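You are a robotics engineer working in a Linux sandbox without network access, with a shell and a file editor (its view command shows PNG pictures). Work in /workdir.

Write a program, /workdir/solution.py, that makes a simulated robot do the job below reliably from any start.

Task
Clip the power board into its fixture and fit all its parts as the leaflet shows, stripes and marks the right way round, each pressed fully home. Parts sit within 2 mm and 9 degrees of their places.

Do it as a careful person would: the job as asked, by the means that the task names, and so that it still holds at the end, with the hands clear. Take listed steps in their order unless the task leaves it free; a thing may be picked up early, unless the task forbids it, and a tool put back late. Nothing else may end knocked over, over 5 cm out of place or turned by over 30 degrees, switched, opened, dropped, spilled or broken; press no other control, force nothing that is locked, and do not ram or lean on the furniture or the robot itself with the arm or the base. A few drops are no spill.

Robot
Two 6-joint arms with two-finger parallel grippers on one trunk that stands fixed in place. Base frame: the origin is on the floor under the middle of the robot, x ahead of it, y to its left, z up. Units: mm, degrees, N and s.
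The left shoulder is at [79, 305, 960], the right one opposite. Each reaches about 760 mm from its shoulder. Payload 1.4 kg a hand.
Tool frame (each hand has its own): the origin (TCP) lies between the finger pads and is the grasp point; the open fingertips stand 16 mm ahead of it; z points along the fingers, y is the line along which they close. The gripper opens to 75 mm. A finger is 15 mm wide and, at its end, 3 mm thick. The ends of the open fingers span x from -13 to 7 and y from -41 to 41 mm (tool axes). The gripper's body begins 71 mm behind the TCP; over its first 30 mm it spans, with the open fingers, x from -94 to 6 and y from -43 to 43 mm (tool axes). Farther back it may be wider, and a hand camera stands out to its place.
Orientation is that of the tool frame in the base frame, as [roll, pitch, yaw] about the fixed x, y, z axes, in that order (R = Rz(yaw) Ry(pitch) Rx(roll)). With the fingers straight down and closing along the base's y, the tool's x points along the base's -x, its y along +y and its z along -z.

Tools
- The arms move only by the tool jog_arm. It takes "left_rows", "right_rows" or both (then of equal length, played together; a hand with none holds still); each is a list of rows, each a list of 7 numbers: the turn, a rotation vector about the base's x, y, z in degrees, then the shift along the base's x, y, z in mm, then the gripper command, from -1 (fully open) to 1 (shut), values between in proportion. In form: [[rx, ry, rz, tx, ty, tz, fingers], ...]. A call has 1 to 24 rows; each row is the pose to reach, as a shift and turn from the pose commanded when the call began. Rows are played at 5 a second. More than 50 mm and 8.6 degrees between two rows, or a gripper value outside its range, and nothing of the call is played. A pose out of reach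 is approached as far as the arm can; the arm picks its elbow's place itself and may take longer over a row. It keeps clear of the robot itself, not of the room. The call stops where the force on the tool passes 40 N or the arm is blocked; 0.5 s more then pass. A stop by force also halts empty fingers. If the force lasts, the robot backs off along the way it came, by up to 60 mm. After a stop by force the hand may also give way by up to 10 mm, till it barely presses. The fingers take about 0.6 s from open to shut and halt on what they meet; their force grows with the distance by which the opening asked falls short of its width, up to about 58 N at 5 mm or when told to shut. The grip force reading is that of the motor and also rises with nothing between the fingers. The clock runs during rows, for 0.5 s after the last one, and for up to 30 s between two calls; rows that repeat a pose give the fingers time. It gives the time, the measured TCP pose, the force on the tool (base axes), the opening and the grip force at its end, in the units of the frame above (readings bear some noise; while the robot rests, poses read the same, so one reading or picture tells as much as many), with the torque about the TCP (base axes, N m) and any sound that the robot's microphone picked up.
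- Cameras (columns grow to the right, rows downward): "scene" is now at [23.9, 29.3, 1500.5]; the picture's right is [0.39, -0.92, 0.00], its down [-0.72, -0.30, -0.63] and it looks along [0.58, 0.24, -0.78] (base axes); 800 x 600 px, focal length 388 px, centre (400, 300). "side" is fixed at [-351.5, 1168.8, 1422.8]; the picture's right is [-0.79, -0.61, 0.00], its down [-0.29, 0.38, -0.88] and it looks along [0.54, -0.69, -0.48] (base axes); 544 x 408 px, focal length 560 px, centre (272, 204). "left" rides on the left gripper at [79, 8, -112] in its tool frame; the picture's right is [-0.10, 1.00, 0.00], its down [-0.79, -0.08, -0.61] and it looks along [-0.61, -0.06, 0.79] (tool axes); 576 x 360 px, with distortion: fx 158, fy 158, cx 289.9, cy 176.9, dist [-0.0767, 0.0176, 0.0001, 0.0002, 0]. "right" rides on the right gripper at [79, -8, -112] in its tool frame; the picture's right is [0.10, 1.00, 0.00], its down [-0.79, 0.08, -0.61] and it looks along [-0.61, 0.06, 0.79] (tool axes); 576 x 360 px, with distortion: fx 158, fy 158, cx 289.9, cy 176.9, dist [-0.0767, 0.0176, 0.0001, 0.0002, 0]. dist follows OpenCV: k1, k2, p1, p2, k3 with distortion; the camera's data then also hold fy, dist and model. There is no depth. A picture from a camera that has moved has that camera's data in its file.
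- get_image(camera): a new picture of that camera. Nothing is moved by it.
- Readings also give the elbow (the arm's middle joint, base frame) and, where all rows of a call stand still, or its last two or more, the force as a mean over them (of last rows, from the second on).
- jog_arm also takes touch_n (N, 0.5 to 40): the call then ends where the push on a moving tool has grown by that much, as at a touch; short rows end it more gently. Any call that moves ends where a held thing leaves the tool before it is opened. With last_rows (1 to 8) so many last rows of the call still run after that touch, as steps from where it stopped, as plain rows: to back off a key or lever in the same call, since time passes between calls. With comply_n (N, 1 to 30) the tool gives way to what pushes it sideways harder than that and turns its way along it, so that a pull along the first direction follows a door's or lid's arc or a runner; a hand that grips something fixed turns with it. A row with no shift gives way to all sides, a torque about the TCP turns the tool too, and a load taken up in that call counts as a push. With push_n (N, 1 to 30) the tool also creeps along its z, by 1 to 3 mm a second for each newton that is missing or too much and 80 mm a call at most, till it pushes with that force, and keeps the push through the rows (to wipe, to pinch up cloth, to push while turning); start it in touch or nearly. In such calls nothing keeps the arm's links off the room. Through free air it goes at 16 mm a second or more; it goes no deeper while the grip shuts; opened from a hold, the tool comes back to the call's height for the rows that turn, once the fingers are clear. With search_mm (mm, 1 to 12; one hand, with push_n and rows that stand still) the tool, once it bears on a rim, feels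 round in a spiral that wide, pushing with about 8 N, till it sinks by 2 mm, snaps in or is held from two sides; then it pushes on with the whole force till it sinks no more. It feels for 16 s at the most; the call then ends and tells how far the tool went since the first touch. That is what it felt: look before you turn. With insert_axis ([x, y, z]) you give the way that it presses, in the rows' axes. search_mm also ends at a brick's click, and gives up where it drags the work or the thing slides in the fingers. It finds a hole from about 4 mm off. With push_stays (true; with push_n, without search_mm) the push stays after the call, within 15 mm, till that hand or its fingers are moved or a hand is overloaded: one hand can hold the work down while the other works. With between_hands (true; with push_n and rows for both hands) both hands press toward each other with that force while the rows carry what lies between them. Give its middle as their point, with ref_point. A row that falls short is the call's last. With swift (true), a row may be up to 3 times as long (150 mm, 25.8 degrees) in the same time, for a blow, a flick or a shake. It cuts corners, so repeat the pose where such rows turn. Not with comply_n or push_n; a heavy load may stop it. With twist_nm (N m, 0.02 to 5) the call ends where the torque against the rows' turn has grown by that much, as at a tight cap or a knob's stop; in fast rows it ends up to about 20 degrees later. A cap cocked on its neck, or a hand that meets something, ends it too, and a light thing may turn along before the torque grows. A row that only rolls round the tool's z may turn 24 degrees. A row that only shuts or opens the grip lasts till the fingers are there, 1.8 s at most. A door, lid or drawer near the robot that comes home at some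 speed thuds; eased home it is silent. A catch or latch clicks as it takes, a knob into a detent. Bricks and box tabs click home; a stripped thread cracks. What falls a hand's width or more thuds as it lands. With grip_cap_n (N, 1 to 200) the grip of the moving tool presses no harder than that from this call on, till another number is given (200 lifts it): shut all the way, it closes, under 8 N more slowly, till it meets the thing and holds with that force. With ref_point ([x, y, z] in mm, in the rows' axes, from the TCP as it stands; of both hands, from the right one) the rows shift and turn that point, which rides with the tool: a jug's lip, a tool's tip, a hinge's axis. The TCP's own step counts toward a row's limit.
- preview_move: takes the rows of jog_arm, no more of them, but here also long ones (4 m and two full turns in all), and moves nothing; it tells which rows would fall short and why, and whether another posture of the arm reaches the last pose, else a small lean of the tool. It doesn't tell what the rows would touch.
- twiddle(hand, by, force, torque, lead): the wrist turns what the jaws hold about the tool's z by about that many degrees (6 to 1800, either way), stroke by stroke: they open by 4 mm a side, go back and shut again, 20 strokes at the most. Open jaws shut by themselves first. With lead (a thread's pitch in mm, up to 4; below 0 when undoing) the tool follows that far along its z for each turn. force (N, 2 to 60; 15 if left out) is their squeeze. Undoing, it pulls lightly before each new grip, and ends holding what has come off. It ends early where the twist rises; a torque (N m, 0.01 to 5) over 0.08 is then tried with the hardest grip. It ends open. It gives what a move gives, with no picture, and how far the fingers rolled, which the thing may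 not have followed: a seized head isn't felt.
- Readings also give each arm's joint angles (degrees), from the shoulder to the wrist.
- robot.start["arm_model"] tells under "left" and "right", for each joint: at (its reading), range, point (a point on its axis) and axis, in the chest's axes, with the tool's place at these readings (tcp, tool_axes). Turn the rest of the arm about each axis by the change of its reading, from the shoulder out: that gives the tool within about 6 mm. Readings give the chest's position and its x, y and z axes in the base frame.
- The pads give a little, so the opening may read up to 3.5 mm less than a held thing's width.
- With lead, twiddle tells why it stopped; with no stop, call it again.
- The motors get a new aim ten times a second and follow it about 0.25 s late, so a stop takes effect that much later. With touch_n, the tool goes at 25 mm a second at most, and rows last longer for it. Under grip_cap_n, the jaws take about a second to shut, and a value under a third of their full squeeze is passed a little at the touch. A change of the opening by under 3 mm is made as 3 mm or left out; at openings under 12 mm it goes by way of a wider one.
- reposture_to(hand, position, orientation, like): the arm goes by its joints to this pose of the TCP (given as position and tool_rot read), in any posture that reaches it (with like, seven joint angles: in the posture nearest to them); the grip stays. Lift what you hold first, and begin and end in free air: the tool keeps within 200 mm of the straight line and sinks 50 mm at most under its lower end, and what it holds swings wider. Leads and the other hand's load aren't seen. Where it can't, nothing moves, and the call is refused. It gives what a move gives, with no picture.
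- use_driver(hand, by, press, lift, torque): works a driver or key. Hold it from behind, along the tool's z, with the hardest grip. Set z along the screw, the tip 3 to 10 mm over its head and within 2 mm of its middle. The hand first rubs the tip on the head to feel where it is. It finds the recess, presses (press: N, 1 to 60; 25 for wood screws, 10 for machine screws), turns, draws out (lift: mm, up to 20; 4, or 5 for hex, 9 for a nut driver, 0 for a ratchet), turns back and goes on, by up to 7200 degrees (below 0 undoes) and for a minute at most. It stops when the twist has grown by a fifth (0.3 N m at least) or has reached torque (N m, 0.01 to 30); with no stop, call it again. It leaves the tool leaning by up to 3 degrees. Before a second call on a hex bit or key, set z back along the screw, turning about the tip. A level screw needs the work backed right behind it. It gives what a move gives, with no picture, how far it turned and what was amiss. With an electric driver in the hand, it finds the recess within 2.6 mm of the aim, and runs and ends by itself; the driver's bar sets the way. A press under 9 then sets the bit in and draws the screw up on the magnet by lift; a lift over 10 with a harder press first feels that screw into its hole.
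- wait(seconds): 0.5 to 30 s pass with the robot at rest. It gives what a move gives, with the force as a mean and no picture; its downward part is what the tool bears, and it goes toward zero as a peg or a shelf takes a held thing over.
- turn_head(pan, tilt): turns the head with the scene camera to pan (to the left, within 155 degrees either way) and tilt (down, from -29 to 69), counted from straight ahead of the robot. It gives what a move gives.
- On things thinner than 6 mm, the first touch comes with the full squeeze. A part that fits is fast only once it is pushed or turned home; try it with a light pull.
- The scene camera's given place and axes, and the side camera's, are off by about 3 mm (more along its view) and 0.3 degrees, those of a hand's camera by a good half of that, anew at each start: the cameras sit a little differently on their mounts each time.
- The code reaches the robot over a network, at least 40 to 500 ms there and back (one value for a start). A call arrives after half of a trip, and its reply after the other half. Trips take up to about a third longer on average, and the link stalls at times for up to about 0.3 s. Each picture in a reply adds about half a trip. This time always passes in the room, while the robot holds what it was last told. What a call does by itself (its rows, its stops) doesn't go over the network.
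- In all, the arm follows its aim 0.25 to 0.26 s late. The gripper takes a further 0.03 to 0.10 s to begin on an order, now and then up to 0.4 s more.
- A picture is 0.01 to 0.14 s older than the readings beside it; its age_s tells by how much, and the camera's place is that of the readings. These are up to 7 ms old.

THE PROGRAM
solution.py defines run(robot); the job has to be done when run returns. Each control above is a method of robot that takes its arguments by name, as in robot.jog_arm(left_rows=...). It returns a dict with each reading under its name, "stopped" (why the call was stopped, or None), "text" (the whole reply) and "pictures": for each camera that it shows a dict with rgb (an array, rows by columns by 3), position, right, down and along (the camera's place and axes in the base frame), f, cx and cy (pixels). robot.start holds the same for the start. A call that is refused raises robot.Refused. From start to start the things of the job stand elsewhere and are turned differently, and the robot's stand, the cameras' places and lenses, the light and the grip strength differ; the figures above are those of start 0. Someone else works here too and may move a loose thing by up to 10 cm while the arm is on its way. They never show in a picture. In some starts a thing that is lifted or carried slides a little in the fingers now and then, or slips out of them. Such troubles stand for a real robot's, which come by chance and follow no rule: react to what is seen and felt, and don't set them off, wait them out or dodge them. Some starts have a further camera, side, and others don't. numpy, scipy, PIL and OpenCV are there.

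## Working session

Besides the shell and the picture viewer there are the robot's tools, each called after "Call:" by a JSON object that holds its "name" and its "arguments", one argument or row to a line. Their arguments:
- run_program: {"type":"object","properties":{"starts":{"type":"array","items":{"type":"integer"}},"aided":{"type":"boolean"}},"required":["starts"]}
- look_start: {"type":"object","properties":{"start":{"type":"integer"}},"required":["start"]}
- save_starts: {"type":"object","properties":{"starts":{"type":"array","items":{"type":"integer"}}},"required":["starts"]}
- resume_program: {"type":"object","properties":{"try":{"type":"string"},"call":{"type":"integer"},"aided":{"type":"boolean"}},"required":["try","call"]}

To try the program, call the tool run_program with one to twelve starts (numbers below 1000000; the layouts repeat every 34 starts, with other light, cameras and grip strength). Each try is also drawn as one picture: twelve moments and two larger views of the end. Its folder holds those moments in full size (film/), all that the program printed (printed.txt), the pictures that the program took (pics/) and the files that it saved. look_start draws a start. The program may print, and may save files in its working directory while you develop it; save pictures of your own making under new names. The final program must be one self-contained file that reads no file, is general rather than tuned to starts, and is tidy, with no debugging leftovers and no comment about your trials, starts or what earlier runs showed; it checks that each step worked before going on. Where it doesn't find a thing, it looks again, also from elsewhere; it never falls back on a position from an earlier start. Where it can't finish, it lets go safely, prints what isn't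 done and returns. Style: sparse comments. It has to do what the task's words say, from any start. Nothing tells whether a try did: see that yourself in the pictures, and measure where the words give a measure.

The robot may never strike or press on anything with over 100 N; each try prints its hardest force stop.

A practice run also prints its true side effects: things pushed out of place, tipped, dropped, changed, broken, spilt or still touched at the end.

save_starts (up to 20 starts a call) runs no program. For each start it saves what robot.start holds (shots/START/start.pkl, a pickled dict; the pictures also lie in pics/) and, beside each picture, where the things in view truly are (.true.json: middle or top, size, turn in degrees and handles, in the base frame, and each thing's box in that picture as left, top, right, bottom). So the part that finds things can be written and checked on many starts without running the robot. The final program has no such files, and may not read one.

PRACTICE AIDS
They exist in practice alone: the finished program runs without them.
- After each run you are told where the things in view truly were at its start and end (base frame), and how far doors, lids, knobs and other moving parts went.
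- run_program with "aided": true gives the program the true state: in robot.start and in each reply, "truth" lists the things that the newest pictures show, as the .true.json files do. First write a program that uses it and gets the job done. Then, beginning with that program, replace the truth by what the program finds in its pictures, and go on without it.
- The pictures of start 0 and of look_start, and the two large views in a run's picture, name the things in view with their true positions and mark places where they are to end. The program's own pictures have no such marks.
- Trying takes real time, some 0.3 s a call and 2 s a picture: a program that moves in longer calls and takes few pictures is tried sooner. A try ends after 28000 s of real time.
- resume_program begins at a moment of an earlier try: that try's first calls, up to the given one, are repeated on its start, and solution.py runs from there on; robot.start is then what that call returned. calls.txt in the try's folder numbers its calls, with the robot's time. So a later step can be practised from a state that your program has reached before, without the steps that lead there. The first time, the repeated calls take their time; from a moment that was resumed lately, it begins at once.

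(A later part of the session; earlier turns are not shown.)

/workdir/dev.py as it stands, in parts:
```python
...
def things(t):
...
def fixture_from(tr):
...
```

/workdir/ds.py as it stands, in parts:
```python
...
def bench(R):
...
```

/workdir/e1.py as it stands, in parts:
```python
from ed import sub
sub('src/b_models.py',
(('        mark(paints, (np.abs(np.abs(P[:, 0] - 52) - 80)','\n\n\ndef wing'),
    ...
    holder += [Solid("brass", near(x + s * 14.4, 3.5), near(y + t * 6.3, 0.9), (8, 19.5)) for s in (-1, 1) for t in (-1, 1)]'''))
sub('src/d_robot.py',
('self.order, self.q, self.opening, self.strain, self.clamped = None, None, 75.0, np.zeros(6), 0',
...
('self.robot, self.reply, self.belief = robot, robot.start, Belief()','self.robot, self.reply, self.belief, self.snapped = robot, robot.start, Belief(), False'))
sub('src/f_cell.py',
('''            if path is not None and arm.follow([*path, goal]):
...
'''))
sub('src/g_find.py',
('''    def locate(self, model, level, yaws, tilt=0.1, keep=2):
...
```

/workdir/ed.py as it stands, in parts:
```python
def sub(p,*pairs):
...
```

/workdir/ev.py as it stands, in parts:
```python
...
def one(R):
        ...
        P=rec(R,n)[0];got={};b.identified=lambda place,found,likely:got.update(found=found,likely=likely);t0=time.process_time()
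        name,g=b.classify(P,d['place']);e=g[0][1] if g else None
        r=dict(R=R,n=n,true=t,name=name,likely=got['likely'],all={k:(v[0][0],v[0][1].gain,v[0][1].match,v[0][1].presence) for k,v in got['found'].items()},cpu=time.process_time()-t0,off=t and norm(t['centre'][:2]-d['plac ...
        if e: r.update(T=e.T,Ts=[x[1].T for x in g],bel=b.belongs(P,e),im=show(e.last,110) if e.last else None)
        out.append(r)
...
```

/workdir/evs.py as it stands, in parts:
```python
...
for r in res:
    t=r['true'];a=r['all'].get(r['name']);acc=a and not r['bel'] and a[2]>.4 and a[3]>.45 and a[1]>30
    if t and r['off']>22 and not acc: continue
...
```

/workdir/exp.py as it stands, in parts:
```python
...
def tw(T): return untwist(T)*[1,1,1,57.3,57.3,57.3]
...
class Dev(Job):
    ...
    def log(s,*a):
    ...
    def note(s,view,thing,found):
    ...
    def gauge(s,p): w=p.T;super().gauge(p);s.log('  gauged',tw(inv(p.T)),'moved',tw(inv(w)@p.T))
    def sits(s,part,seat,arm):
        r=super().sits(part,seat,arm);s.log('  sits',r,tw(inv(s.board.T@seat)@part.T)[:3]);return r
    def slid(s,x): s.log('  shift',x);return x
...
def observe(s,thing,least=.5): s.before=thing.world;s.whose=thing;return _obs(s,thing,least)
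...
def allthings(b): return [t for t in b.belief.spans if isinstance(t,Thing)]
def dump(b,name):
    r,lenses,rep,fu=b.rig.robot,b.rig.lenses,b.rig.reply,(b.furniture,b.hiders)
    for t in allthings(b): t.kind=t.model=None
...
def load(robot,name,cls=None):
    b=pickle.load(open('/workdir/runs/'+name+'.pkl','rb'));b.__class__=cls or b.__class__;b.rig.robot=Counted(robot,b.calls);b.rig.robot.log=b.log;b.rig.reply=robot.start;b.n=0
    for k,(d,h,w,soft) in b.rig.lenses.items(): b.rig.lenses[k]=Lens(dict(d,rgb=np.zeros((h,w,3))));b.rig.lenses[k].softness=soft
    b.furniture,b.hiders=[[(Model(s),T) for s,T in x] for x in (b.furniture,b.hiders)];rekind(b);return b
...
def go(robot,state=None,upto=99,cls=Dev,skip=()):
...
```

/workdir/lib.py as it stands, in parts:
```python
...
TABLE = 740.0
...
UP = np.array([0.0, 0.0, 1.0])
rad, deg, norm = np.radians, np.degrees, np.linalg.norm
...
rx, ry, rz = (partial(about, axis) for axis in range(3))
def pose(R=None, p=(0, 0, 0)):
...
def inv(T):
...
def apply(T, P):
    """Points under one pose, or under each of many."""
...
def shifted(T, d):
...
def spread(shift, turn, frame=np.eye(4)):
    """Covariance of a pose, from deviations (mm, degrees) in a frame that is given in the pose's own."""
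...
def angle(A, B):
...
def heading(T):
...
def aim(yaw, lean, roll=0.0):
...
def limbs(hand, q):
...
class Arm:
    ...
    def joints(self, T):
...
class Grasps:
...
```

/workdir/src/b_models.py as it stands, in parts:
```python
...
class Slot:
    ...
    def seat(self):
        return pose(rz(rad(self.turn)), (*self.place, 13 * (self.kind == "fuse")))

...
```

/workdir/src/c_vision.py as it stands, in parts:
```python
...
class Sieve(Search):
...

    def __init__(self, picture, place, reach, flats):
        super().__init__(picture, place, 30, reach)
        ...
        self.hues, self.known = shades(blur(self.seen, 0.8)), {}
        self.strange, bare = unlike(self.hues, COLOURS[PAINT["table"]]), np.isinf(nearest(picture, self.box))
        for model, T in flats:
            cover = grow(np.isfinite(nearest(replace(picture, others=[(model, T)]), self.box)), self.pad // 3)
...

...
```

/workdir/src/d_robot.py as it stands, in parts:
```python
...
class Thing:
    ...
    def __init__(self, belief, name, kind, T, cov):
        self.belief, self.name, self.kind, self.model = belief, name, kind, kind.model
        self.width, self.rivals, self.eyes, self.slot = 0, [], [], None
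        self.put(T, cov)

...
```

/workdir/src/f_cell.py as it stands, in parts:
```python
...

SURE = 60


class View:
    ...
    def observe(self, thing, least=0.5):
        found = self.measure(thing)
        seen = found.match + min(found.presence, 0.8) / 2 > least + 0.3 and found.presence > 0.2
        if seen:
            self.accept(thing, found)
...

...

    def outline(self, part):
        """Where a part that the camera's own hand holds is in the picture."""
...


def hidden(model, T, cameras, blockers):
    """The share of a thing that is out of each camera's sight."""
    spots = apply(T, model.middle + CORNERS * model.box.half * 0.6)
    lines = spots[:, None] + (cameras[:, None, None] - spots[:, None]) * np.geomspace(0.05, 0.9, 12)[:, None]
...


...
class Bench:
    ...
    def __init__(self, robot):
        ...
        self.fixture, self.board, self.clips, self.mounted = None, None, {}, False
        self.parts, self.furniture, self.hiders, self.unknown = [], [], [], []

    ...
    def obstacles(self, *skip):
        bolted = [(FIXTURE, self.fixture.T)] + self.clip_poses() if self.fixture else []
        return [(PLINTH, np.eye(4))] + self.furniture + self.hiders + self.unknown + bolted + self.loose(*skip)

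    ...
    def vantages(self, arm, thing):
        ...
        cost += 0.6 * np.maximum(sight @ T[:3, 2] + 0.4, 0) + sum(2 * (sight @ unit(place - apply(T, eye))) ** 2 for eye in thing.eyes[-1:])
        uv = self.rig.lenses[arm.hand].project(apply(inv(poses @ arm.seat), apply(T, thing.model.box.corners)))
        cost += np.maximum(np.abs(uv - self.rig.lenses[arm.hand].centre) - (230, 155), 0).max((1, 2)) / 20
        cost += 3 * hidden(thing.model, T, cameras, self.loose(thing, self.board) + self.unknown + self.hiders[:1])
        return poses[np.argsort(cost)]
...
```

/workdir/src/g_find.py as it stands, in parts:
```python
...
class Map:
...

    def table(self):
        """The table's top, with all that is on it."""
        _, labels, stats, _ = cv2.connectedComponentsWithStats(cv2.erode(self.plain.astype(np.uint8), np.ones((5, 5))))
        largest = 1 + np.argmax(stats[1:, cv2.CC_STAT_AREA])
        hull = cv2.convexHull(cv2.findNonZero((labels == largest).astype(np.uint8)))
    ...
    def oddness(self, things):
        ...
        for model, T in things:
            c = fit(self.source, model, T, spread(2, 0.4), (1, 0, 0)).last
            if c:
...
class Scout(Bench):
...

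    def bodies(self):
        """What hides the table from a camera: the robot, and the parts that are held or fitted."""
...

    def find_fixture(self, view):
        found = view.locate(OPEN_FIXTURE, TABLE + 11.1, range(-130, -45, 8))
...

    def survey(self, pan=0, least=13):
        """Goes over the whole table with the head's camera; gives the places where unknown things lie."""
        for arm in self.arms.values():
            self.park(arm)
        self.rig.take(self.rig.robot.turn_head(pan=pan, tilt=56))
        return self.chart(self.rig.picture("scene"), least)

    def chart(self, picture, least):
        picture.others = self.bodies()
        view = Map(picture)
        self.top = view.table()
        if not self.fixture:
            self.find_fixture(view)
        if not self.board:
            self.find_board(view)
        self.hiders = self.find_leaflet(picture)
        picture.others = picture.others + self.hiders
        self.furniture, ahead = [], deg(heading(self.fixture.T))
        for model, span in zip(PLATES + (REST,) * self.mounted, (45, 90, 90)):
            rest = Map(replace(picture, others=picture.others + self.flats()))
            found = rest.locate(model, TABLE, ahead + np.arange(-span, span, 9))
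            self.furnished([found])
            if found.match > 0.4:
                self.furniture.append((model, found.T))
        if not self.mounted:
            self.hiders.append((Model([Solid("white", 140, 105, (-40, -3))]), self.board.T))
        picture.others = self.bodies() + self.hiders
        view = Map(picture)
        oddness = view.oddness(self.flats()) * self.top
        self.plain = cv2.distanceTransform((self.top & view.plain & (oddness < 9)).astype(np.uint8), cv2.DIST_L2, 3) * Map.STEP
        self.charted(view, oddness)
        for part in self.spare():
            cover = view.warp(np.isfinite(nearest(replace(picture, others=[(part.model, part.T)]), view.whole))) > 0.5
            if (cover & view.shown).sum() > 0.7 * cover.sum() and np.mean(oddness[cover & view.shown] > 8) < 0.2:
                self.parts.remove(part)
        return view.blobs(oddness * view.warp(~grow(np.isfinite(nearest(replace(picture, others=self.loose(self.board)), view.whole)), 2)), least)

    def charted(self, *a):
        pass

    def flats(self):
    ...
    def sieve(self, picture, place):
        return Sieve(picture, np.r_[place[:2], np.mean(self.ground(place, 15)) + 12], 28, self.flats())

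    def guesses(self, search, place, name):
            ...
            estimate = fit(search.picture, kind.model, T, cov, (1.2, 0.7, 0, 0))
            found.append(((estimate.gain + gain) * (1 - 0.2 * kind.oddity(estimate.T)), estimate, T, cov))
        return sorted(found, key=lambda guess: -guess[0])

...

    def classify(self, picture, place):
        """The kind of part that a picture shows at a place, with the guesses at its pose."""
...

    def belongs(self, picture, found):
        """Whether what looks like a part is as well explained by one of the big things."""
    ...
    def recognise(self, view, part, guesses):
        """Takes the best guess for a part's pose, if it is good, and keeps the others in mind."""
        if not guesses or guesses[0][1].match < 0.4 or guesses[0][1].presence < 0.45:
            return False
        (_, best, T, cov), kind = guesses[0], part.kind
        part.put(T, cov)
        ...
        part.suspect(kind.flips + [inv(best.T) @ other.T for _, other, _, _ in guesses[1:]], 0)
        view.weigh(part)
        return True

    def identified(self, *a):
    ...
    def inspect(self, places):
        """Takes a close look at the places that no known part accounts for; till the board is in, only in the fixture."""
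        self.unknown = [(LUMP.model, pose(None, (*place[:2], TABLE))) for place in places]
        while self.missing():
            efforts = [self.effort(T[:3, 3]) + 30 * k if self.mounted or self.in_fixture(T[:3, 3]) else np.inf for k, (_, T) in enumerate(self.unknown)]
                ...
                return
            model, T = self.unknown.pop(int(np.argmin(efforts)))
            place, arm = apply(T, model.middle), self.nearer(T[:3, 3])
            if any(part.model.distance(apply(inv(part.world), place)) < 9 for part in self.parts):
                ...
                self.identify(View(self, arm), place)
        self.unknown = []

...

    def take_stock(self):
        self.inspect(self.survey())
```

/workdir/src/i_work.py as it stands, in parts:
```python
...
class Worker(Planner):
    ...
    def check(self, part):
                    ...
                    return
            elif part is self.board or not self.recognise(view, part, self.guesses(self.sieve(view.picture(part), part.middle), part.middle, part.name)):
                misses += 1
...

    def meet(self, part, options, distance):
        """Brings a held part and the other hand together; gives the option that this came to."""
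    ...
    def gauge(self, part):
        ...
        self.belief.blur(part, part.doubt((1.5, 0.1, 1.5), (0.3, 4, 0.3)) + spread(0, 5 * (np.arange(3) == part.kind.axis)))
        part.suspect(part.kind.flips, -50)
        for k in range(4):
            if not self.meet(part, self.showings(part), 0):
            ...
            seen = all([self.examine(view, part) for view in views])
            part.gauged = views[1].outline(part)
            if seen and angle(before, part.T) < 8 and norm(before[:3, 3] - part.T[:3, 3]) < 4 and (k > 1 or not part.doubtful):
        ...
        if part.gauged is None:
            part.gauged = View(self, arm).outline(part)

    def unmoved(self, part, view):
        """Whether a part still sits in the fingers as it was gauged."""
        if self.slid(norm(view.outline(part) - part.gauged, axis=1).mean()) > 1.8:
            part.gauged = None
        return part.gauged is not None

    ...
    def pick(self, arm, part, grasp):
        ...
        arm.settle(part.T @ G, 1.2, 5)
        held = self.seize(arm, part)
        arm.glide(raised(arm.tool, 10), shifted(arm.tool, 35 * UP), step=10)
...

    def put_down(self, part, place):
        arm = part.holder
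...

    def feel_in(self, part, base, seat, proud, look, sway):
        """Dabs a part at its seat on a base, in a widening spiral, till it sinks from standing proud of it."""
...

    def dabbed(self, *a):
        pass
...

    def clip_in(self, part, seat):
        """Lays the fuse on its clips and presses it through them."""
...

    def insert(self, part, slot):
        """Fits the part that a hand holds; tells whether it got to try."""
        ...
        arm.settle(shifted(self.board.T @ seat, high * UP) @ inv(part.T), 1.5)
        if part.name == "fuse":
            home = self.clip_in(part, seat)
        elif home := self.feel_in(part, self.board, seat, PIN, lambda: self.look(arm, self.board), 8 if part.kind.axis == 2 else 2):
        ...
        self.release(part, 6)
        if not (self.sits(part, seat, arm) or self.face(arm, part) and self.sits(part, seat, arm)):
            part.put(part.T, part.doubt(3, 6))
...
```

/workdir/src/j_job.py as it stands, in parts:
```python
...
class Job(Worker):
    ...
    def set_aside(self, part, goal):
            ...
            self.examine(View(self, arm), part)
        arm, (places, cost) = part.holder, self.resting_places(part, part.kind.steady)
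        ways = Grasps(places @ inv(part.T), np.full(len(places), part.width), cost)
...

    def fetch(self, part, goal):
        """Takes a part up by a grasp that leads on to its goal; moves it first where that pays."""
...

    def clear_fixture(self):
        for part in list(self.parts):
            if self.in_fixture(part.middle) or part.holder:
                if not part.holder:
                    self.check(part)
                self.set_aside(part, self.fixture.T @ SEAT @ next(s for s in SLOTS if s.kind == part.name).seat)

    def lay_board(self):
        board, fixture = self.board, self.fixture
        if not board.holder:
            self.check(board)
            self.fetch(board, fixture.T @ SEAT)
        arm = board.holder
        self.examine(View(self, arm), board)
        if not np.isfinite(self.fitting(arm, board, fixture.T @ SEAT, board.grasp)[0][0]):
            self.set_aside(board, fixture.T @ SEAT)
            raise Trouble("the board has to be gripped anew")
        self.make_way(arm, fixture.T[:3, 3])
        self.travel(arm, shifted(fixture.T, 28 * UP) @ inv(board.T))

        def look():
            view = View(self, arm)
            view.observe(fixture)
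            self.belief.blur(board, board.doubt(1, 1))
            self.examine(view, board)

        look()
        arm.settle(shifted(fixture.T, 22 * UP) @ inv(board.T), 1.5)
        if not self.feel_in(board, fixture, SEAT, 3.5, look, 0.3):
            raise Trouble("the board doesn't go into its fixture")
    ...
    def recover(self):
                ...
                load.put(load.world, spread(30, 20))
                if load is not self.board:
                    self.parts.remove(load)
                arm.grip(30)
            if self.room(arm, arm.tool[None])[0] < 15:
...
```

View /workdir/v/a.png

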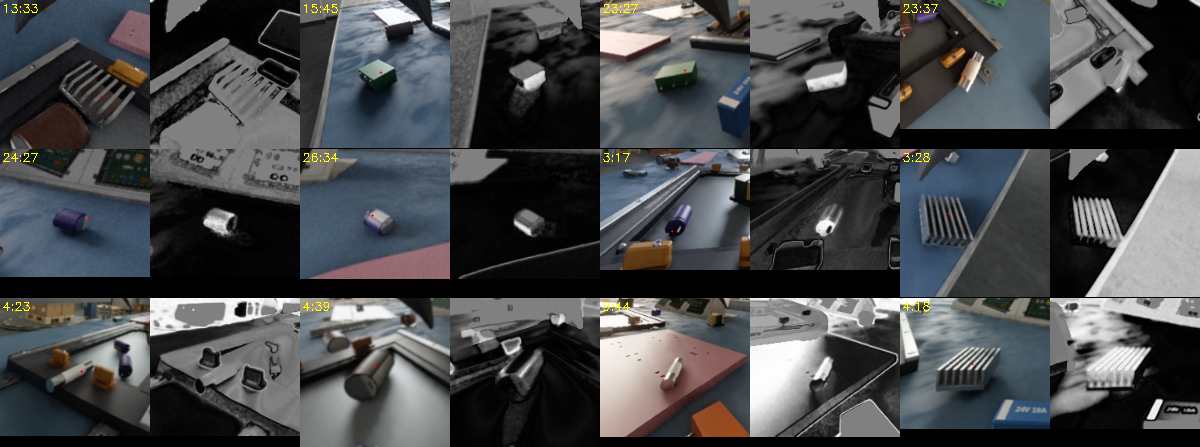

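```bash
cd /workdir && cat > /tmp/e.py <<'EOF'
import sys; sys.path.insert(0,'/workdir')
from ed import sub
sub('src/b_models.py',('13 * (self.kind == "fuse")','13.5 * (self.kind == "fuse")'))
sub('src/c_vision.py',
('def __init__(self, picture, place, reach, flats):','def __init__(self, picture, place, reach, flats, on_table):'),
('''        self.strange, bare = unlike(self.hues, COLOURS[PAINT["table"]]), np.isinf(nearest(picture, self.box))
''','''        rays, eye = self.lens.rays(self.box) @ picture.camera[:3, :3].T, picture.camera[:3, 3]
        spots = eye + rays * (place[2] - eye[2]) / np.minimum(rays[..., 2:], -0.01)
        bare = on_table(spots.reshape(-1, 3)).reshape(rays.shape[:2]) & ~grow(np.isfinite(nearest(picture, self.box)), 3)
        self.strange = unlike(self.hues, COLOURS[PAINT["table"]]) * bare
'''))
sub('src/f_cell.py',
('found.presence > 0.2\n','found.presence > 0.2 and found.gain > 600 * (least - 0.55)\n'),
('self.parts, self.furniture, self.hiders, self.unknown = [], [], [], []','self.parts, self.furniture, self.leaflet, self.props, self.unknown, self.duds = [], [], [], [], [], []'),
('self.furniture + self.hiders + self.unknown + bolted','self.furniture + self.leaflet + self.props + self.unknown + bolted'),
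('self.unknown + self.hiders[:1])','self.unknown + self.leaflet)'),
('''        uv = self.rig.lenses[arm.hand].project(apply(inv(poses @''','''        cost += 0.8 * sight[:, 2] + 2.5 * np.maximum(sight @ WINDOWS - 0.3, 0)
        uv = self.rig.lenses[arm.hand].project(apply(inv(poses @'''),
('SURE = 60\n','SURE = 60\nWINDOWS = np.array([0.0, 1.0, 0.0])\n'),
(('    def outline(self, part):','\n\ndef hidden'),'''    def in_hand(self, part, T, free=1.0):
        """How a part seems to sit in the camera's own hand, starting from T."""
        found = fit(self.picture(part), part.model, self.arm.tool @ T, free ** 2 * part.doubt((2.5, 0.3, 2.5), (0.5, 6, 0.5)))
        self.bench.note(self, part, found)
        return replace(found, T=inv(self.arm.tool) @ found.T)
'''))
sub('src/g_find.py',
('fit(self.source, model, T, spread(2, 0.4), (1, 0, 0)).last','fit(self.source, model, T, spread(3, 0.5), (2, 1, 0, 0)).last'),
(('    def survey(self','    def charted'),'''    def survey(self, pan=0, least=13):
        """Goes over the whole table with the head's camera; gives the places where unknown things lie."""
        for arm in self.arms.values():
            self.park(arm)
        self.rig.take(self.rig.robot.turn_head(pan=pan, tilt=56))
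        picture = self.rig.picture("scene")
        self.chart(replace(picture, others=self.bodies()))
        view = Map(replace(picture, others=self.bodies() + self.leaflet))
        oddness = view.oddness(self.flats()) * self.top
        self.plain = cv2.distanceTransform((self.top & view.plain & (oddness < 9)).astype(np.uint8), cv2.DIST_L2, 3) * Map.STEP
        for part in self.spare():
            cover = view.cover([(part.model, part.T)])
            if (cover & view.shown).sum() > 0.7 * cover.sum() and np.mean(oddness[cover & view.shown] > 8) < 0.2:
                self.parts.remove(part)
        return self.strays(view, oddness, least)

    def overlook(self, patch, least=13):
        """The same for a patch of the table, with a hand's camera."""
        arm = self.nearer(patch.middle)
        self.make_way(arm, patch.middle)
        if not self.face(arm, patch):
            return []
        shot = View(self, arm)
        if patch is self.fixture:
            shot.observe(patch)
        view = Map(replace(shot.picture(), others=self.bodies(arm) + self.leaflet))
        return self.strays(view, view.oddness(self.flats()) * (self.top | view.table()), least)

    def strays(self, view, oddness, least):
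        self.charted(view, oddness)
        return view.blobs(oddness * ~grow(view.cover(self.loose(self.board)), 3), least)

    def chart(self, picture):
        """Finds the big things."""
        view = Map(picture)
        self.top = view.table()
        if not self.fixture:
            self.find_fixture(view)
        if not self.board:
            self.find_board(view)
        self.leaflet = self.leaflet or self.find_leaflet(picture)
        self.furniture, ahead = [], deg(heading(self.fixture.T))
        for model, span in zip(PLATES + (REST,), (45, 90, 90)):
            found = Map(replace(picture, others=picture.others + self.leaflet + self.flats())).locate(model, TABLE, ahead + np.arange(-span, span, 9))
            self.furnished([found])
            if found.match > 0.4 and found.presence > 0.3 and found.gain > 0:
                self.furniture.append((model, found.T))
        self.props = [] if self.mounted else [(Model([Solid("white", 100, 85, (-40, -3))]), self.board.T)]

'''),
('''    def table(self):
        """The table's top, with all that is on it."""
''','''    def cover(self, things):
        return self.warp(np.isfinite(nearest(replace(self.source, others=things), self.whole))) > 0.5

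    def table(self):
        """The table's top, with all that is on it."""
'''),
('largest = 1 + np.argmax(stats[1:, cv2.CC_STAT_AREA])','largest = np.argmax(np.r_[0, stats[1:, cv2.CC_STAT_AREA]])'),
(('    def bodies(self):','    def find_fixture'),'''    def bodies(self, own=None):
        """What hides the table from the head's camera, or from an arm's own: the robot, and the parts that are held or fitted."""
        balls = np.concatenate([limbs(arm.hand, arm.q)[:-2] for arm in self.arms.values() if arm is not own])
        arms = Model([Solid("black", *[near(c, 55) for c in P]) for P in balls])
        hands = [(gripper(arm.hand, round(arm.gap), arm is not own), arm.tool) for arm in self.arms.values()]
        return [(PLINTH, np.eye(4)), (arms, np.eye(4))] + hands + self.loose(self.board, *self.spare())

'''),
('''        return Sieve(picture, np.r_[place[:2], np.mean(self.ground(place, 15)) + 12], 28, self.flats())
''','''        def on_table(spots):
            return Map.at(self.top, spots) | (norm((spots - place)[:, :2], axis=1) < 25)
        picture = replace(picture, others=picture.others + self.leaflet)
        return Sieve(picture, np.r_[place[:2], np.mean(self.ground(place, 15)) + 12], 28, self.flats(), on_table)
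'''),
('''            found.append(((estimate.gain + gain) * (1 - 0.2 * kind.oddity(estimate.T)), estimate, T, cov))
''','''            if estimate.match + estimate.presence / 2 > 0.72 and min(estimate.match, estimate.presence) > 0.3 and estimate.gain > -30:
                found.append(((estimate.gain + 0.6 * gain) * (1 - 0.15 * kind.oddity(estimate.T)), estimate, T, cov))
'''),
(('    def classify(self','    def belongs'),'''    def classify(self, picture, place, wanted):
        """The kinds of part that a picture may show at a place, each with its score and the guesses at its pose; the best first."""
        search, level, likely, found = self.sieve(picture, place), np.mean(self.ground(place, 15)), [], []
        keen = wanted if len(wanted) < 3 else ()
        for name, kind in KINDS.items():
            rests = kind.rests if name in keen else kind.rests[:6:2]
            likely += [(*best, name) for best in search.best(kind.model, lying(rests, place, level, 30), 1, -100)]
        likely.sort(key=lambda entry: -entry[0])
        for k, (gain, T, name) in enumerate(likely):
            if name in keen or k < 3 and gain > 0.3 * likely[0][0]:
                guesses = self.guesses(search, apply(T, KINDS[name].model.middle), name)
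                if guesses and guesses[0][0] > 80 and not self.belongs(picture, guesses[0][1]):
                    letdowns = sum(dud == name and norm((spot - place)[:2]) < 20 for dud, spot in self.duds)
                    found.append((guesses[0][0] * 0.6 ** letdowns, name, guesses))
        self.identified(place, {name: guesses for _, name, guesses in found}, {name: gain for gain, _, name in likely})
        return sorted(found, key=lambda entry: -entry[0])

    def identify(self, lump):
        """Takes stock of the part at a lump's place, from a second side where the first leaves doubt."""
        place, arm = lump.middle, self.nearer(lump.middle)
        self.make_way(arm, place)
        for lead in (1.6, 0.5):
            if not self.face(arm, lump, shun=[(lump.model, lump.T)]):
                return
            view, count = View(self, arm), len(self.parts)
            lump.eyes.append(apply(inv(lump.T), arm.eye))
            while self.missing() and not self.explained(place):
                found = self.classify(view.picture(), place, self.missing())
                score, name, guesses = next((entry for entry in found if entry[1] in self.missing()), (0, None, None))
                if score <= lead * max([100] + [entry[0] for entry in found if entry[1] != name]):
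                    break
                self.parts.append(Thing(self.belief, name, KINDS[name], pose(None, place), np.eye(6)))
                self.recognise(view, self.parts[-1], guesses)
            if len(self.parts) > count:
                return

    def explained(self, place):
        return any(part.model.distance(apply(inv(part.world), place)) < 11 for part in self.parts)

'''),
('''        """Takes the best guess for a part's pose, if it is good, and keeps the others in mind."""
        if not guesses or guesses[0][1].match < 0.4 or guesses[0][1].presence < 0.45:
            return False
''','''        """Takes the best guess for a part's pose, and keeps the others in mind."""
'''),
('''        view.weigh(part)
        return True
''','''        view.weigh(part)
'''),
(('''                return
            model, T = self.unknown.pop''','        self.unknown = []'),'''                return
            lump = Thing(Belief(), "lump", LUMP, self.unknown.pop(int(np.argmin(efforts)))[1], np.eye(6))
            if not self.explained(lump.middle):
                self.identify(lump)
'''),
('''        self.unknown = [(LUMP.model, pose(None, (*place[:2], TABLE))) for place in places]
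''','''        kept = [lump for lump in self.unknown if all(norm((lump[1][:3, 3] - place)[:2]) > 30 for place in places)]
        self.unknown = [(LUMP.model, pose(None, (*place[:2], TABLE))) for place in places] + kept
'''),
('''        self.rig.take(self.rig.robot.turn_head(pan=pan, tilt=56))
        picture = self.rig.picture("scene")
''','''        self.rig.take(self.rig.robot.turn_head(pan=pan, tilt=56))
        picture, self.unknown = self.rig.picture("scene"), []
'''),
(('    def take_stock',None),'''    def take_stock(self):
        """Looks for the missing parts, with the head and then from the hands, till all are known."""
        looks = [self.survey] + [partial(self.overlook, Thing(Belief(), "patch", BOARD, pose(None, (x, s * y, TABLE)), np.eye(6)))
                                 for x, y in ((260, 200), (260, 620), (520, 480), (580, 150)) for s in (-1, 1)]
        for look in looks + [partial(self.overlook, self.fixture, 9), partial(self.survey, 25, 8), partial(self.survey, -25, 8)]:
            self.inspect(look())
            if not self.missing():
                return
'''))
sub('src/d_robot.py',('self.width, self.rivals, self.eyes, self.slot = 0, [], [], None','self.width, self.slides, self.rivals, self.eyes, self.slot = 0, 0, [], [], None'))
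sub('src/i_work.py',
(('            elif part is self.board or not self.recognise','    def meet'),'''            elif part is self.board or not self.refind(view, part):
                misses += 1
                if misses > 1:
                    self.forget(part)

    def refind(self, view, part):
        found = self.classify(view.picture(part), part.middle, [part.name])
        for score, name, guesses in found:
            if name == part.name and score > max(0.6 * found[0][0], 130):
                self.recognise(view, part, guesses)
                return True
        return False

'''),
('''        part.suspect(part.kind.flips, -50)
''',''),
('part.gauged = views[1].outline(part)','part.gauged = views[1].in_hand(part, part.T).T'),
('part.gauged = View(self, arm).outline(part)','part.gauged = View(self, arm).in_hand(part, part.T).T'),
(('        if self.slid(norm(view.outline','        return part.gauged is not None'),'''        now, then = view.in_hand(part, part.gauged), view.in_hand(part, part.gauged, 0.04)
        a, b = (view.picture().project(apply(view.arm.tool @ T, part.model.hull)) for T in (now.T, part.gauged))
        moved = self.slid(norm(a - b, axis=1).mean()) > 1.8 + 0.7 * part.slides and now.gain > then.gain + 15
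        if moved or max(now.match, then.match) < 0.3 - 0.15 * part.slides:
            part.gauged, part.slides = None, part.slides + 1
'''),
(('        held = self.seize(arm, part)','    def put_down'),'''        held, level = self.seize(arm, part), arm.tip[2]
        arm.glide(raised(arm.tool, 10), shifted(arm.tool, 35 * UP), step=10)
        if not held:
            self.forget(part)
        if part is not self.board:
            part.suspect(part.kind.flips, -50)
            for pull in (14, 20, 26, 32):
                if arm.tip[2] < level + 15:
                    arm.bear(-pull, part.middle)
                    arm.bear(0, part.middle)
        return True

    def forget(self, part):
        if part is self.board:
            self.board = None
        else:
            self.parts.remove(part)
            self.duds.append((part.name, part.middle))
        raise Trouble(f"the {part.name} is not where it was")

'''),
(('    def feel_in','    def dabbed'),'''    def feel_in(self, part, base, seat, proud, look, sway, stretch=(1, 1), probe=3):
        """Dabs a part at its seat on a base, in a widening spiral, till it sinks from standing proud of it.

        The first dab goes wide by probe, to learn the level at which the part stands."""
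        arm, bias, levels, level = part.holder, np.zeros(2), [], proud

        def at(x, y, z, turn=0.0):
            return base.T @ seat @ pose(rz(rad(turn)), (x, y, level + z)) @ spin @ inv(part.T)

        def offset():
            return (inv(base.T @ seat) @ part.world)[:3, 3]

        spin = part.kind.alike[np.argmin(angle(base.T @ seat @ part.kind.alike, part.world))]
        for k in range(-bool(probe), 24):
            n = k % 8 + 3 * (k // 8) * (k % 8 > 1)
            if not levels or k in (8, 16):
                arm.glide(at(*offset()[:2], 5), at(0, 0, 5), step=8)
                look()
            spot = (0.5 * max(n - 1, 0) ** 0.5 * np.array([math.cos(2.4 * k), math.sin(2.4 * k)]) * stretch if k >= 0 else (probe, 0)) - bias
            turn = sway * (k % 3 - 1) * np.clip(k // 3, 0, 3) / 2
            arm.glide(at(*offset()[:2], 3.5), *[at(*spot, z, turn) for z in (4, 2.5, 1, -0.5, -2, -3) + (-4,) * (k < 0)])
            landed = offset()
            bias += (landed[:2] - spot - bias) / (min(len(levels), 4) + 1.5)
            self.dabbed(part, k, spot, landed, turn)
            if k >= 0 and landed[2] < level - 1.2:
                arm.glide(*[at(*landed[:2], z - proud, turn) for z in (0, -1.5, -2.5)])
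                self.dabbed(part, k, spot, offset(), turn)
                if offset()[2] < level - max(0.6 * proud, 2):
                    return True
            levels.append(landed[2])
            level = np.clip(np.percentile(levels, 75), proud - probe, proud + probe)
        arm.glide(at(*offset()[:2], 5), at(0, 0, 35), step=10)
        return False

'''),
(('    def clip_in','    def insert'),'''    def fast(self, arm):
        """Whether what a hand holds stays put under a light pull."""
        start = arm.tool
        arm.glide(*[shifted(start, z * UP) for z in (2, 4, 6, 7)])
        return self.pulled((arm.tool - start)[2, 3]) < 4.5

    def pulled(self, x):
        return x

    def push_home(self, part, slot):
        """Finds the holes, or the fuse's clips, and presses the part in till it holds."""
        arm, look = part.holder, partial(self.look, part.holder, self.board)
        for last in (False, False, True):
            if part.name == "fuse":
                found = self.feel_in(part, self.board, shifted(slot.seat, 3.5 * UP), 3.3, look, 1, (2.2, 0.3), 3.5)
            else:
                found = self.feel_in(part, self.board, slot.seat, PIN, look, 8 if part.kind.axis == 2 else 2)
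            if not found:
                return False
            self.rig.snapped = False
            self.press(arm, part.middle)
            if self.rig.snapped or last:
                return True
            if self.fast(arm):
                self.press(arm, part.middle)
                return True

'''),
(('''        if part.name == "fuse":
            home =''','''            part.gauged = None
            raise Trouble(f"the {part.name} doesn't go in'''),'''        if not self.push_home(part, slot):
'''),
(('        if not (self.sits(part, seat, arm) or',None),'''        if not any(self.sits(part, slot, arm) for k in range(3) if not k or self.face(arm, part)):
            part.put(part.T, part.doubt(3, 6))
            part.suspect(part.kind.flips, -10)
            raise Trouble(f"the {part.name} doesn't sit right")
        part.slot, part.rivals = slot, []
        part.put(self.board.T @ slot.seat, part.doubt(0.3, 0.5))
        return True

    def sits(self, part, slot, arm):
        """Whether a camera sees a part down in its seat, level and the right way round."""
        view = View(self, arm)
        view.observe(self.board)
        seat = self.board.T @ slot.seat
        part.put(seat, part.doubt((0.5, 0.5, 3), (3, 3, 1)))
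        part.eyes.append(apply(inv(seat), arm.eye))
        right, wrong = (fit(view.picture(part), part.model, seat @ pose(rz(a)), spread(0.7, 1), (0.7, 0, 0)).gain for a in (0, math.pi))
        self.turned_round(right, wrong)
        seen, off = view.observe(part, 0.4), inv(seat) @ part.T
        return seen and abs(off[2, 3]) < 2.2 and off[2, 2] > math.cos(rad(6)) and wrong < right + 40

    def turned_round(self, *a):
        pass
'''))
sub('src/j_job.py',
(('        arm, (places, cost) = part.holder','    def fetch'),'''        arm, kind = part.holder, part.kind
        hanging = [aim(0, lean)[2] @ part.T[:3, :3] for lean in (0, 25)]
        for rests in ([rest @ S for rest in kind.steady for S in kind.alike[:24:2]], [part.model.resting(-up) for up in hanging]):
            places, cost = self.resting_places(part, rests)
            for drop in (0, 4, 10):
                ways = Grasps(shifted(places, drop * UP) @ inv(part.T), np.full(len(places), part.width), cost)
                if len(ways := ways.plus(self.reach(arm, part, ways, np.eye(4)[None], 12, 3 * (not drop))[0]).sample(200)):
                    return self.put_down(part, self.best_place(part, goal, shifted(ways.T @ part.T, -drop * UP))[1])
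        raise Trouble(f"there is nowhere to put the {part.name} down")

'''),
(('    def clear_fixture','        arm = board.holder\n'),'''    def clear_fixture(self):
        for _ in range(12):
            if not self.board:
                self.inspect(self.survey())
            if not self.blocking():
                self.inspect([place for place in self.overlook(self.fixture) if self.in_fixture(place)])
            if not self.blocking():
                return
            part = min(self.blocking(), key=self.hardness)
            if not part.holder:
                self.check(part)
            if part in self.blocking():
                self.set_aside(part, self.fixture.T @ SEAT @ next(s for s in SLOTS if s.kind == part.name).seat)
        raise Trouble("the fixture doesn't get empty")

    def blocking(self):
        return [part for part in self.parts if part.holder or self.in_fixture(part.middle)]

    def hardness(self, part):
        return 0 if part.holder else min(self.picks(arm, part).cost.min(initial=99) for arm in self.arms.values())

    def lay_board(self):
        if not self.board:
            self.clear_fixture()
        board, fixture = self.board, self.fixture
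        if not board.holder:
            self.check(board)
            self.fetch(board, fixture.T @ SEAT)
'''),
('look, 0.3):','look, 0.3, probe=0):'),
('''                if load is not self.board:
                    self.parts.remove(load)
''','''                if load is self.board:
                    self.board = None
                else:
                    self.parts.remove(load)
'''))
sub('exp.py',
('fu=b.rig.robot,b.rig.lenses,b.rig.reply,(b.furniture,b.hiders)','fu=b.rig.robot,b.rig.lenses,b.rig.reply,(b.furniture,b.leaflet)'),('b.hiders','b.leaflet'),
('''    def sits(s,part,seat,arm):
        r=super().sits(part,seat,arm);s.log('  sits',r,tw(inv(s.board.T@seat)@part.T)[:3]);return r''','''    def pulled(s,x): s.log('  pull',x,[a.force for a in s.arms.values() if s.held(a)]);return x
    def turned_round(s,a,b): s.way=int(a),int(b)
    def sits(s,part,slot,arm):
        r=super().sits(part,slot,arm);s.log('  sits',r,tw(inv(s.board.T@slot.seat)@part.T),s.way);return r'''),
("b.rig.reply=robot.start;b.n=0","b.rig.reply=robot.start;b.n=0\n    if not hasattr(b,'leaflet'): b.leaflet,b.props,b.duds=b.hiders[:1],[],[];[setattr(t,'slides',0) for t in allthings(b)]"))
sub('ev.py',("name,g=b.classify(P,d['place']);","_,name,g=(b.classify(P,d['place'],list(KINDS))+[(0,None,[])])[0];"),("bel=b.belongs(P,e)","bel=False"))
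sub('evs.py',("acc=a and not r['bel'] and a[2]>.4 and a[3]>.45 and a[1]>30","acc=a and a[0]>130"))
EOF
python /tmp/e.py && python build.py && python -c "import lib"
cat > solution.py <<'EOF'
import sys; sys.path.insert(0,'/workdir')
from exp import *
def run(robot): go(robot)
EOF
python lg.py 036_start0 60 140 'fixture 0|furn' | head -30
```

```text
82 ident 16 [510.7 216.4] relay 1032 m0.83 p0.92 | 
82 weigh 8 [(0,0,361),(1,0,125),(2,0,105),(5,0,97)] 
88 ident 17 [466.7 213 ] regulato -435 m0.12 p-.18 | fuse 190 m0.80 p0.85 | 
88 weigh 3 [(0,0,116),(1,0,31),(2,0,-21)] 
88 == 1 empty the fixture call 42 cpu 21 MB 203 
94 see 18 l relay .9 169 .71 [-1 1 0 -1 -1 0] |T 1 1 -2 y0 t2 
101 see 19 l relay .83 150 .92 [2 0 0 0 0 0] |T 0 0 -1 y0 t2 
102 see 20 l relay .77 79 .91 [0 0 0 0 0 0] |T 1 -1 -1 y0 t2 
106 seize left True 28.3 29 [-.5 0 0 0 0 0 ] 
107 see 21 l relay .83 15 .9 [0 0 0 -2 0 0] |T 0 -1 -1 y0 t2 
116 see 22 l relay .88 104 .71 [-2 0 0 4 3 3] |T 1 0 -1 y4 t5 
121 see 23 l relay .86 408 .92 [3 -2 0 -3 -3 -4] |T 0 -3 -1 y0 t1 
123 see 24 l fuse .21 -119 -.3 [0 0 0 0 0 0] |T -56 4 1 y-128 t-117 
123 see 25 l fuse .7 -21 -.61 [0 0 0 0 0 0] |T -56 4 1 y-128 t-117 
125 see 26 l fuse .84 -21 .13 [0 0 0 0 0 0] |T -56 4 1 y-128 t-117 
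125 see 27 l fuse .67 -28 .74 [4 40 28 -6 -6 28] |T -58 -45 3 y-100 t-114 
131 see 28 l fuse .42 -71 -.02 [0 0 0 0 0 0] |T -58 -45 3 y-100 t-114 
131 see 29 l fuse .68 11 .7 [-18 23 12 2 2 -14] |T -30 -59 6 y-114 t-115 
139 see 30 l fuse .94 80 .04 [0 0 0 0 0 0] |T -30 -59 6 y-114 t-115 
139 see 31 l fuse .65 91 .01 [0 0 0 0 0 0] |T -30 -59 6 y-114 t-115 
```

```bash
cd /workdir && cat tab.py | head -8 && cat > t60.py <<'EOF'
from ds import *
b=bench('runs/038_start2');b.parts=[];b.furniture=[];b.unknown=[];b.leaflet=[]
for a in b.arms.values(): a.errors[:]=0
for s in range(34):
    T=truth(s);bd=[t for t in T if 'board' in t['name'] and 'relay' not in t['name'] and 'rest' not in t['name']][0];piv=[t for t in T if 'pivot' in t]
    try: b.fixture.T=fixture_from(piv)[0]
    except Exception: continue
    b.board.T=pose(rz(rad(bd['yaw'])),(*bd['centre'][:2],bd['centre'][2]-9));b.props=[(Model([Solid("white", 100, 85, (-40, -3))]), b.board.T)]
    c,arm,G=b.first_grasp(b.board,b.fixture.T@SEAT)
    if c>2.2:
        r=[b.rough_picks(a,b.board) for a in b.arms.values()];r=min(r,key=lambda g:g.cost.min(initial=99))
        print(s,bd['centre'],bd['yaw'],b.fixture.T[:2,3].round(),int(deg(heading(b.fixture.T))),round(c,1),len(r) and (round(r.cost[0],1),r.width[0],r.T[0,:3,1].round(2)))
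EOF
python t60.py; python lg.py 036_start0 140 400 'fixture 0|furn' | grep -n -A7 'plan board' | head -12
```

```text
import json,glob,sys,pickle
def truth(s):
    T={}
    for c in ['scene','left','right','side']:
        try: d=json.load(open(f'shots/{s}/pics/000_{c}.true.json'))
        except: continue
        for t in d['things']:
            T.setdefault((t['name'],tuple(t.get('centre',t.get('top',[])))),t)
10 [641.0, 328.0, 767.0] -94.0 [627. 163.] 0 inf (np.float64(1.0), np.int64(44), array([-1., -0.,  0.]))
13 [715.0, 42.0, 765.0] 77.0 [ 317. -333.] 0 inf (np.float64(1.7), np.int64(44), array([ 1., -0.,  0.]))
16 [720.0, 242.0, 767.0] -144.0 [625.  48.] 0 inf (np.float64(1.2), np.int64(16), array([-0., -1.,  0.]))
24 [548.0, 269.0, 766.0] -100.0 [582. 174.] 0 2.2 (np.float64(0.5), np.int64(16), array([-0.,  1.,  0.]))
31 [583.0, 443.0, 766.0] -155.0 [382. -62.] 0 inf (np.float64(0.9), np.int64(16), array([ 0., -1.,  0.]))
9:152 plan board inf None None 
10-159 see 37 l board .82 4967 .87 
11-165 see 38 l board .81 5139 .88 
12-172 seize left False 30.4 0 [0 0 0 0 0 0] 
13-174 TROUBLE the board is not where it was 
14-181 see 39 l board .26 -1640 .53 
15-181 see 40 l board .27 -1663 .54 
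16-183 see 41 l board .28 -1699 .54 
```

```bash
cd /workdir && rm -f v/* && python - <<'EOF'
from ds import *
R='runs/036_start0'
mont([cv2.imread(f'{R}/shot{n:03d}.png')[::-1,::-1][20:330,100:480] for n in (37,38,39)],'v/a.png',3,.9)
b=bench(R);print(b.board.T[:3,3],deg(heading(b.board.T)),b.fixture.T[:3,3],deg(heading(b.fixture.T)))
a=b.arms['left'];print(len(b.picks(a,b.board)))
G=b.rough_picks(a,b.board)
for k in range(0,len(G),25): W=b.board.T@G.T[k];print(G.cost[k].round(2),G.width[k],(G.T[k,:3,1]*10).round(),apply(G.T[k],(0,0,16)),deg(a.joints(W)).round())
EOF
```

```text
[473.  597.4 759.2] -153.9250841050066 [496.1 239.7 751.1] -78.57357877302863
639
0.44 16 [  0. -10.   0.] [-17.2  -7.   -0.4] [-33.  44.  97.   3.   3.  -9.]
0.54 44 [-10.   0.   0.] [-16.  -11.2  -0.4] [-27.  65.  52.  61.  10. -90.]
1.19 44 [10. -2. -0.] [-16.9  -2.8  -0.1] [-35.  65.  50.  59.  13.  68.]
1.23 44 [10.  2.  0.] [-14.2  -9.8  -0.3] [-38.  66.  47.  65.   8.  94.]
1.27 16 [ -2. -10.   0.] [-20.5  -2.7   1.2] [-32.  56.  68.  37.   2. -20.]
1.86 16 [-5. -9.  0.] [-10.7  -3.3  -0.1] [-38.  42. 101.   1. -17. -36.]
1.93 16 [-5. -9.  0.] [-7.  -5.3 -0. ] [-31.  63.  54.  53.   5. -32.]
1.97 44 [ 9. -5. -1.] [-16.5   1.5   1.7] [-32.  57.  65.  44.  18.  56.]
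```

View /workdir/v/a.png

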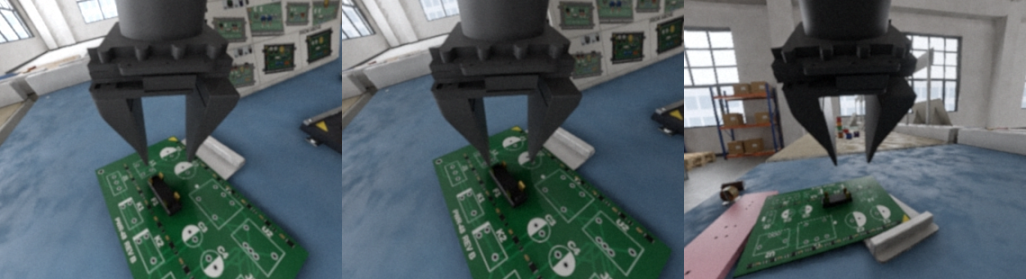

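```bash
cd /workdir && python -m pyflakes lib.py 2>&1 | head -5; sed -i 's/go(robot)/go(robot,upto=11)/' solution.py
```

```text
python3.13: No module named pyflakes
```

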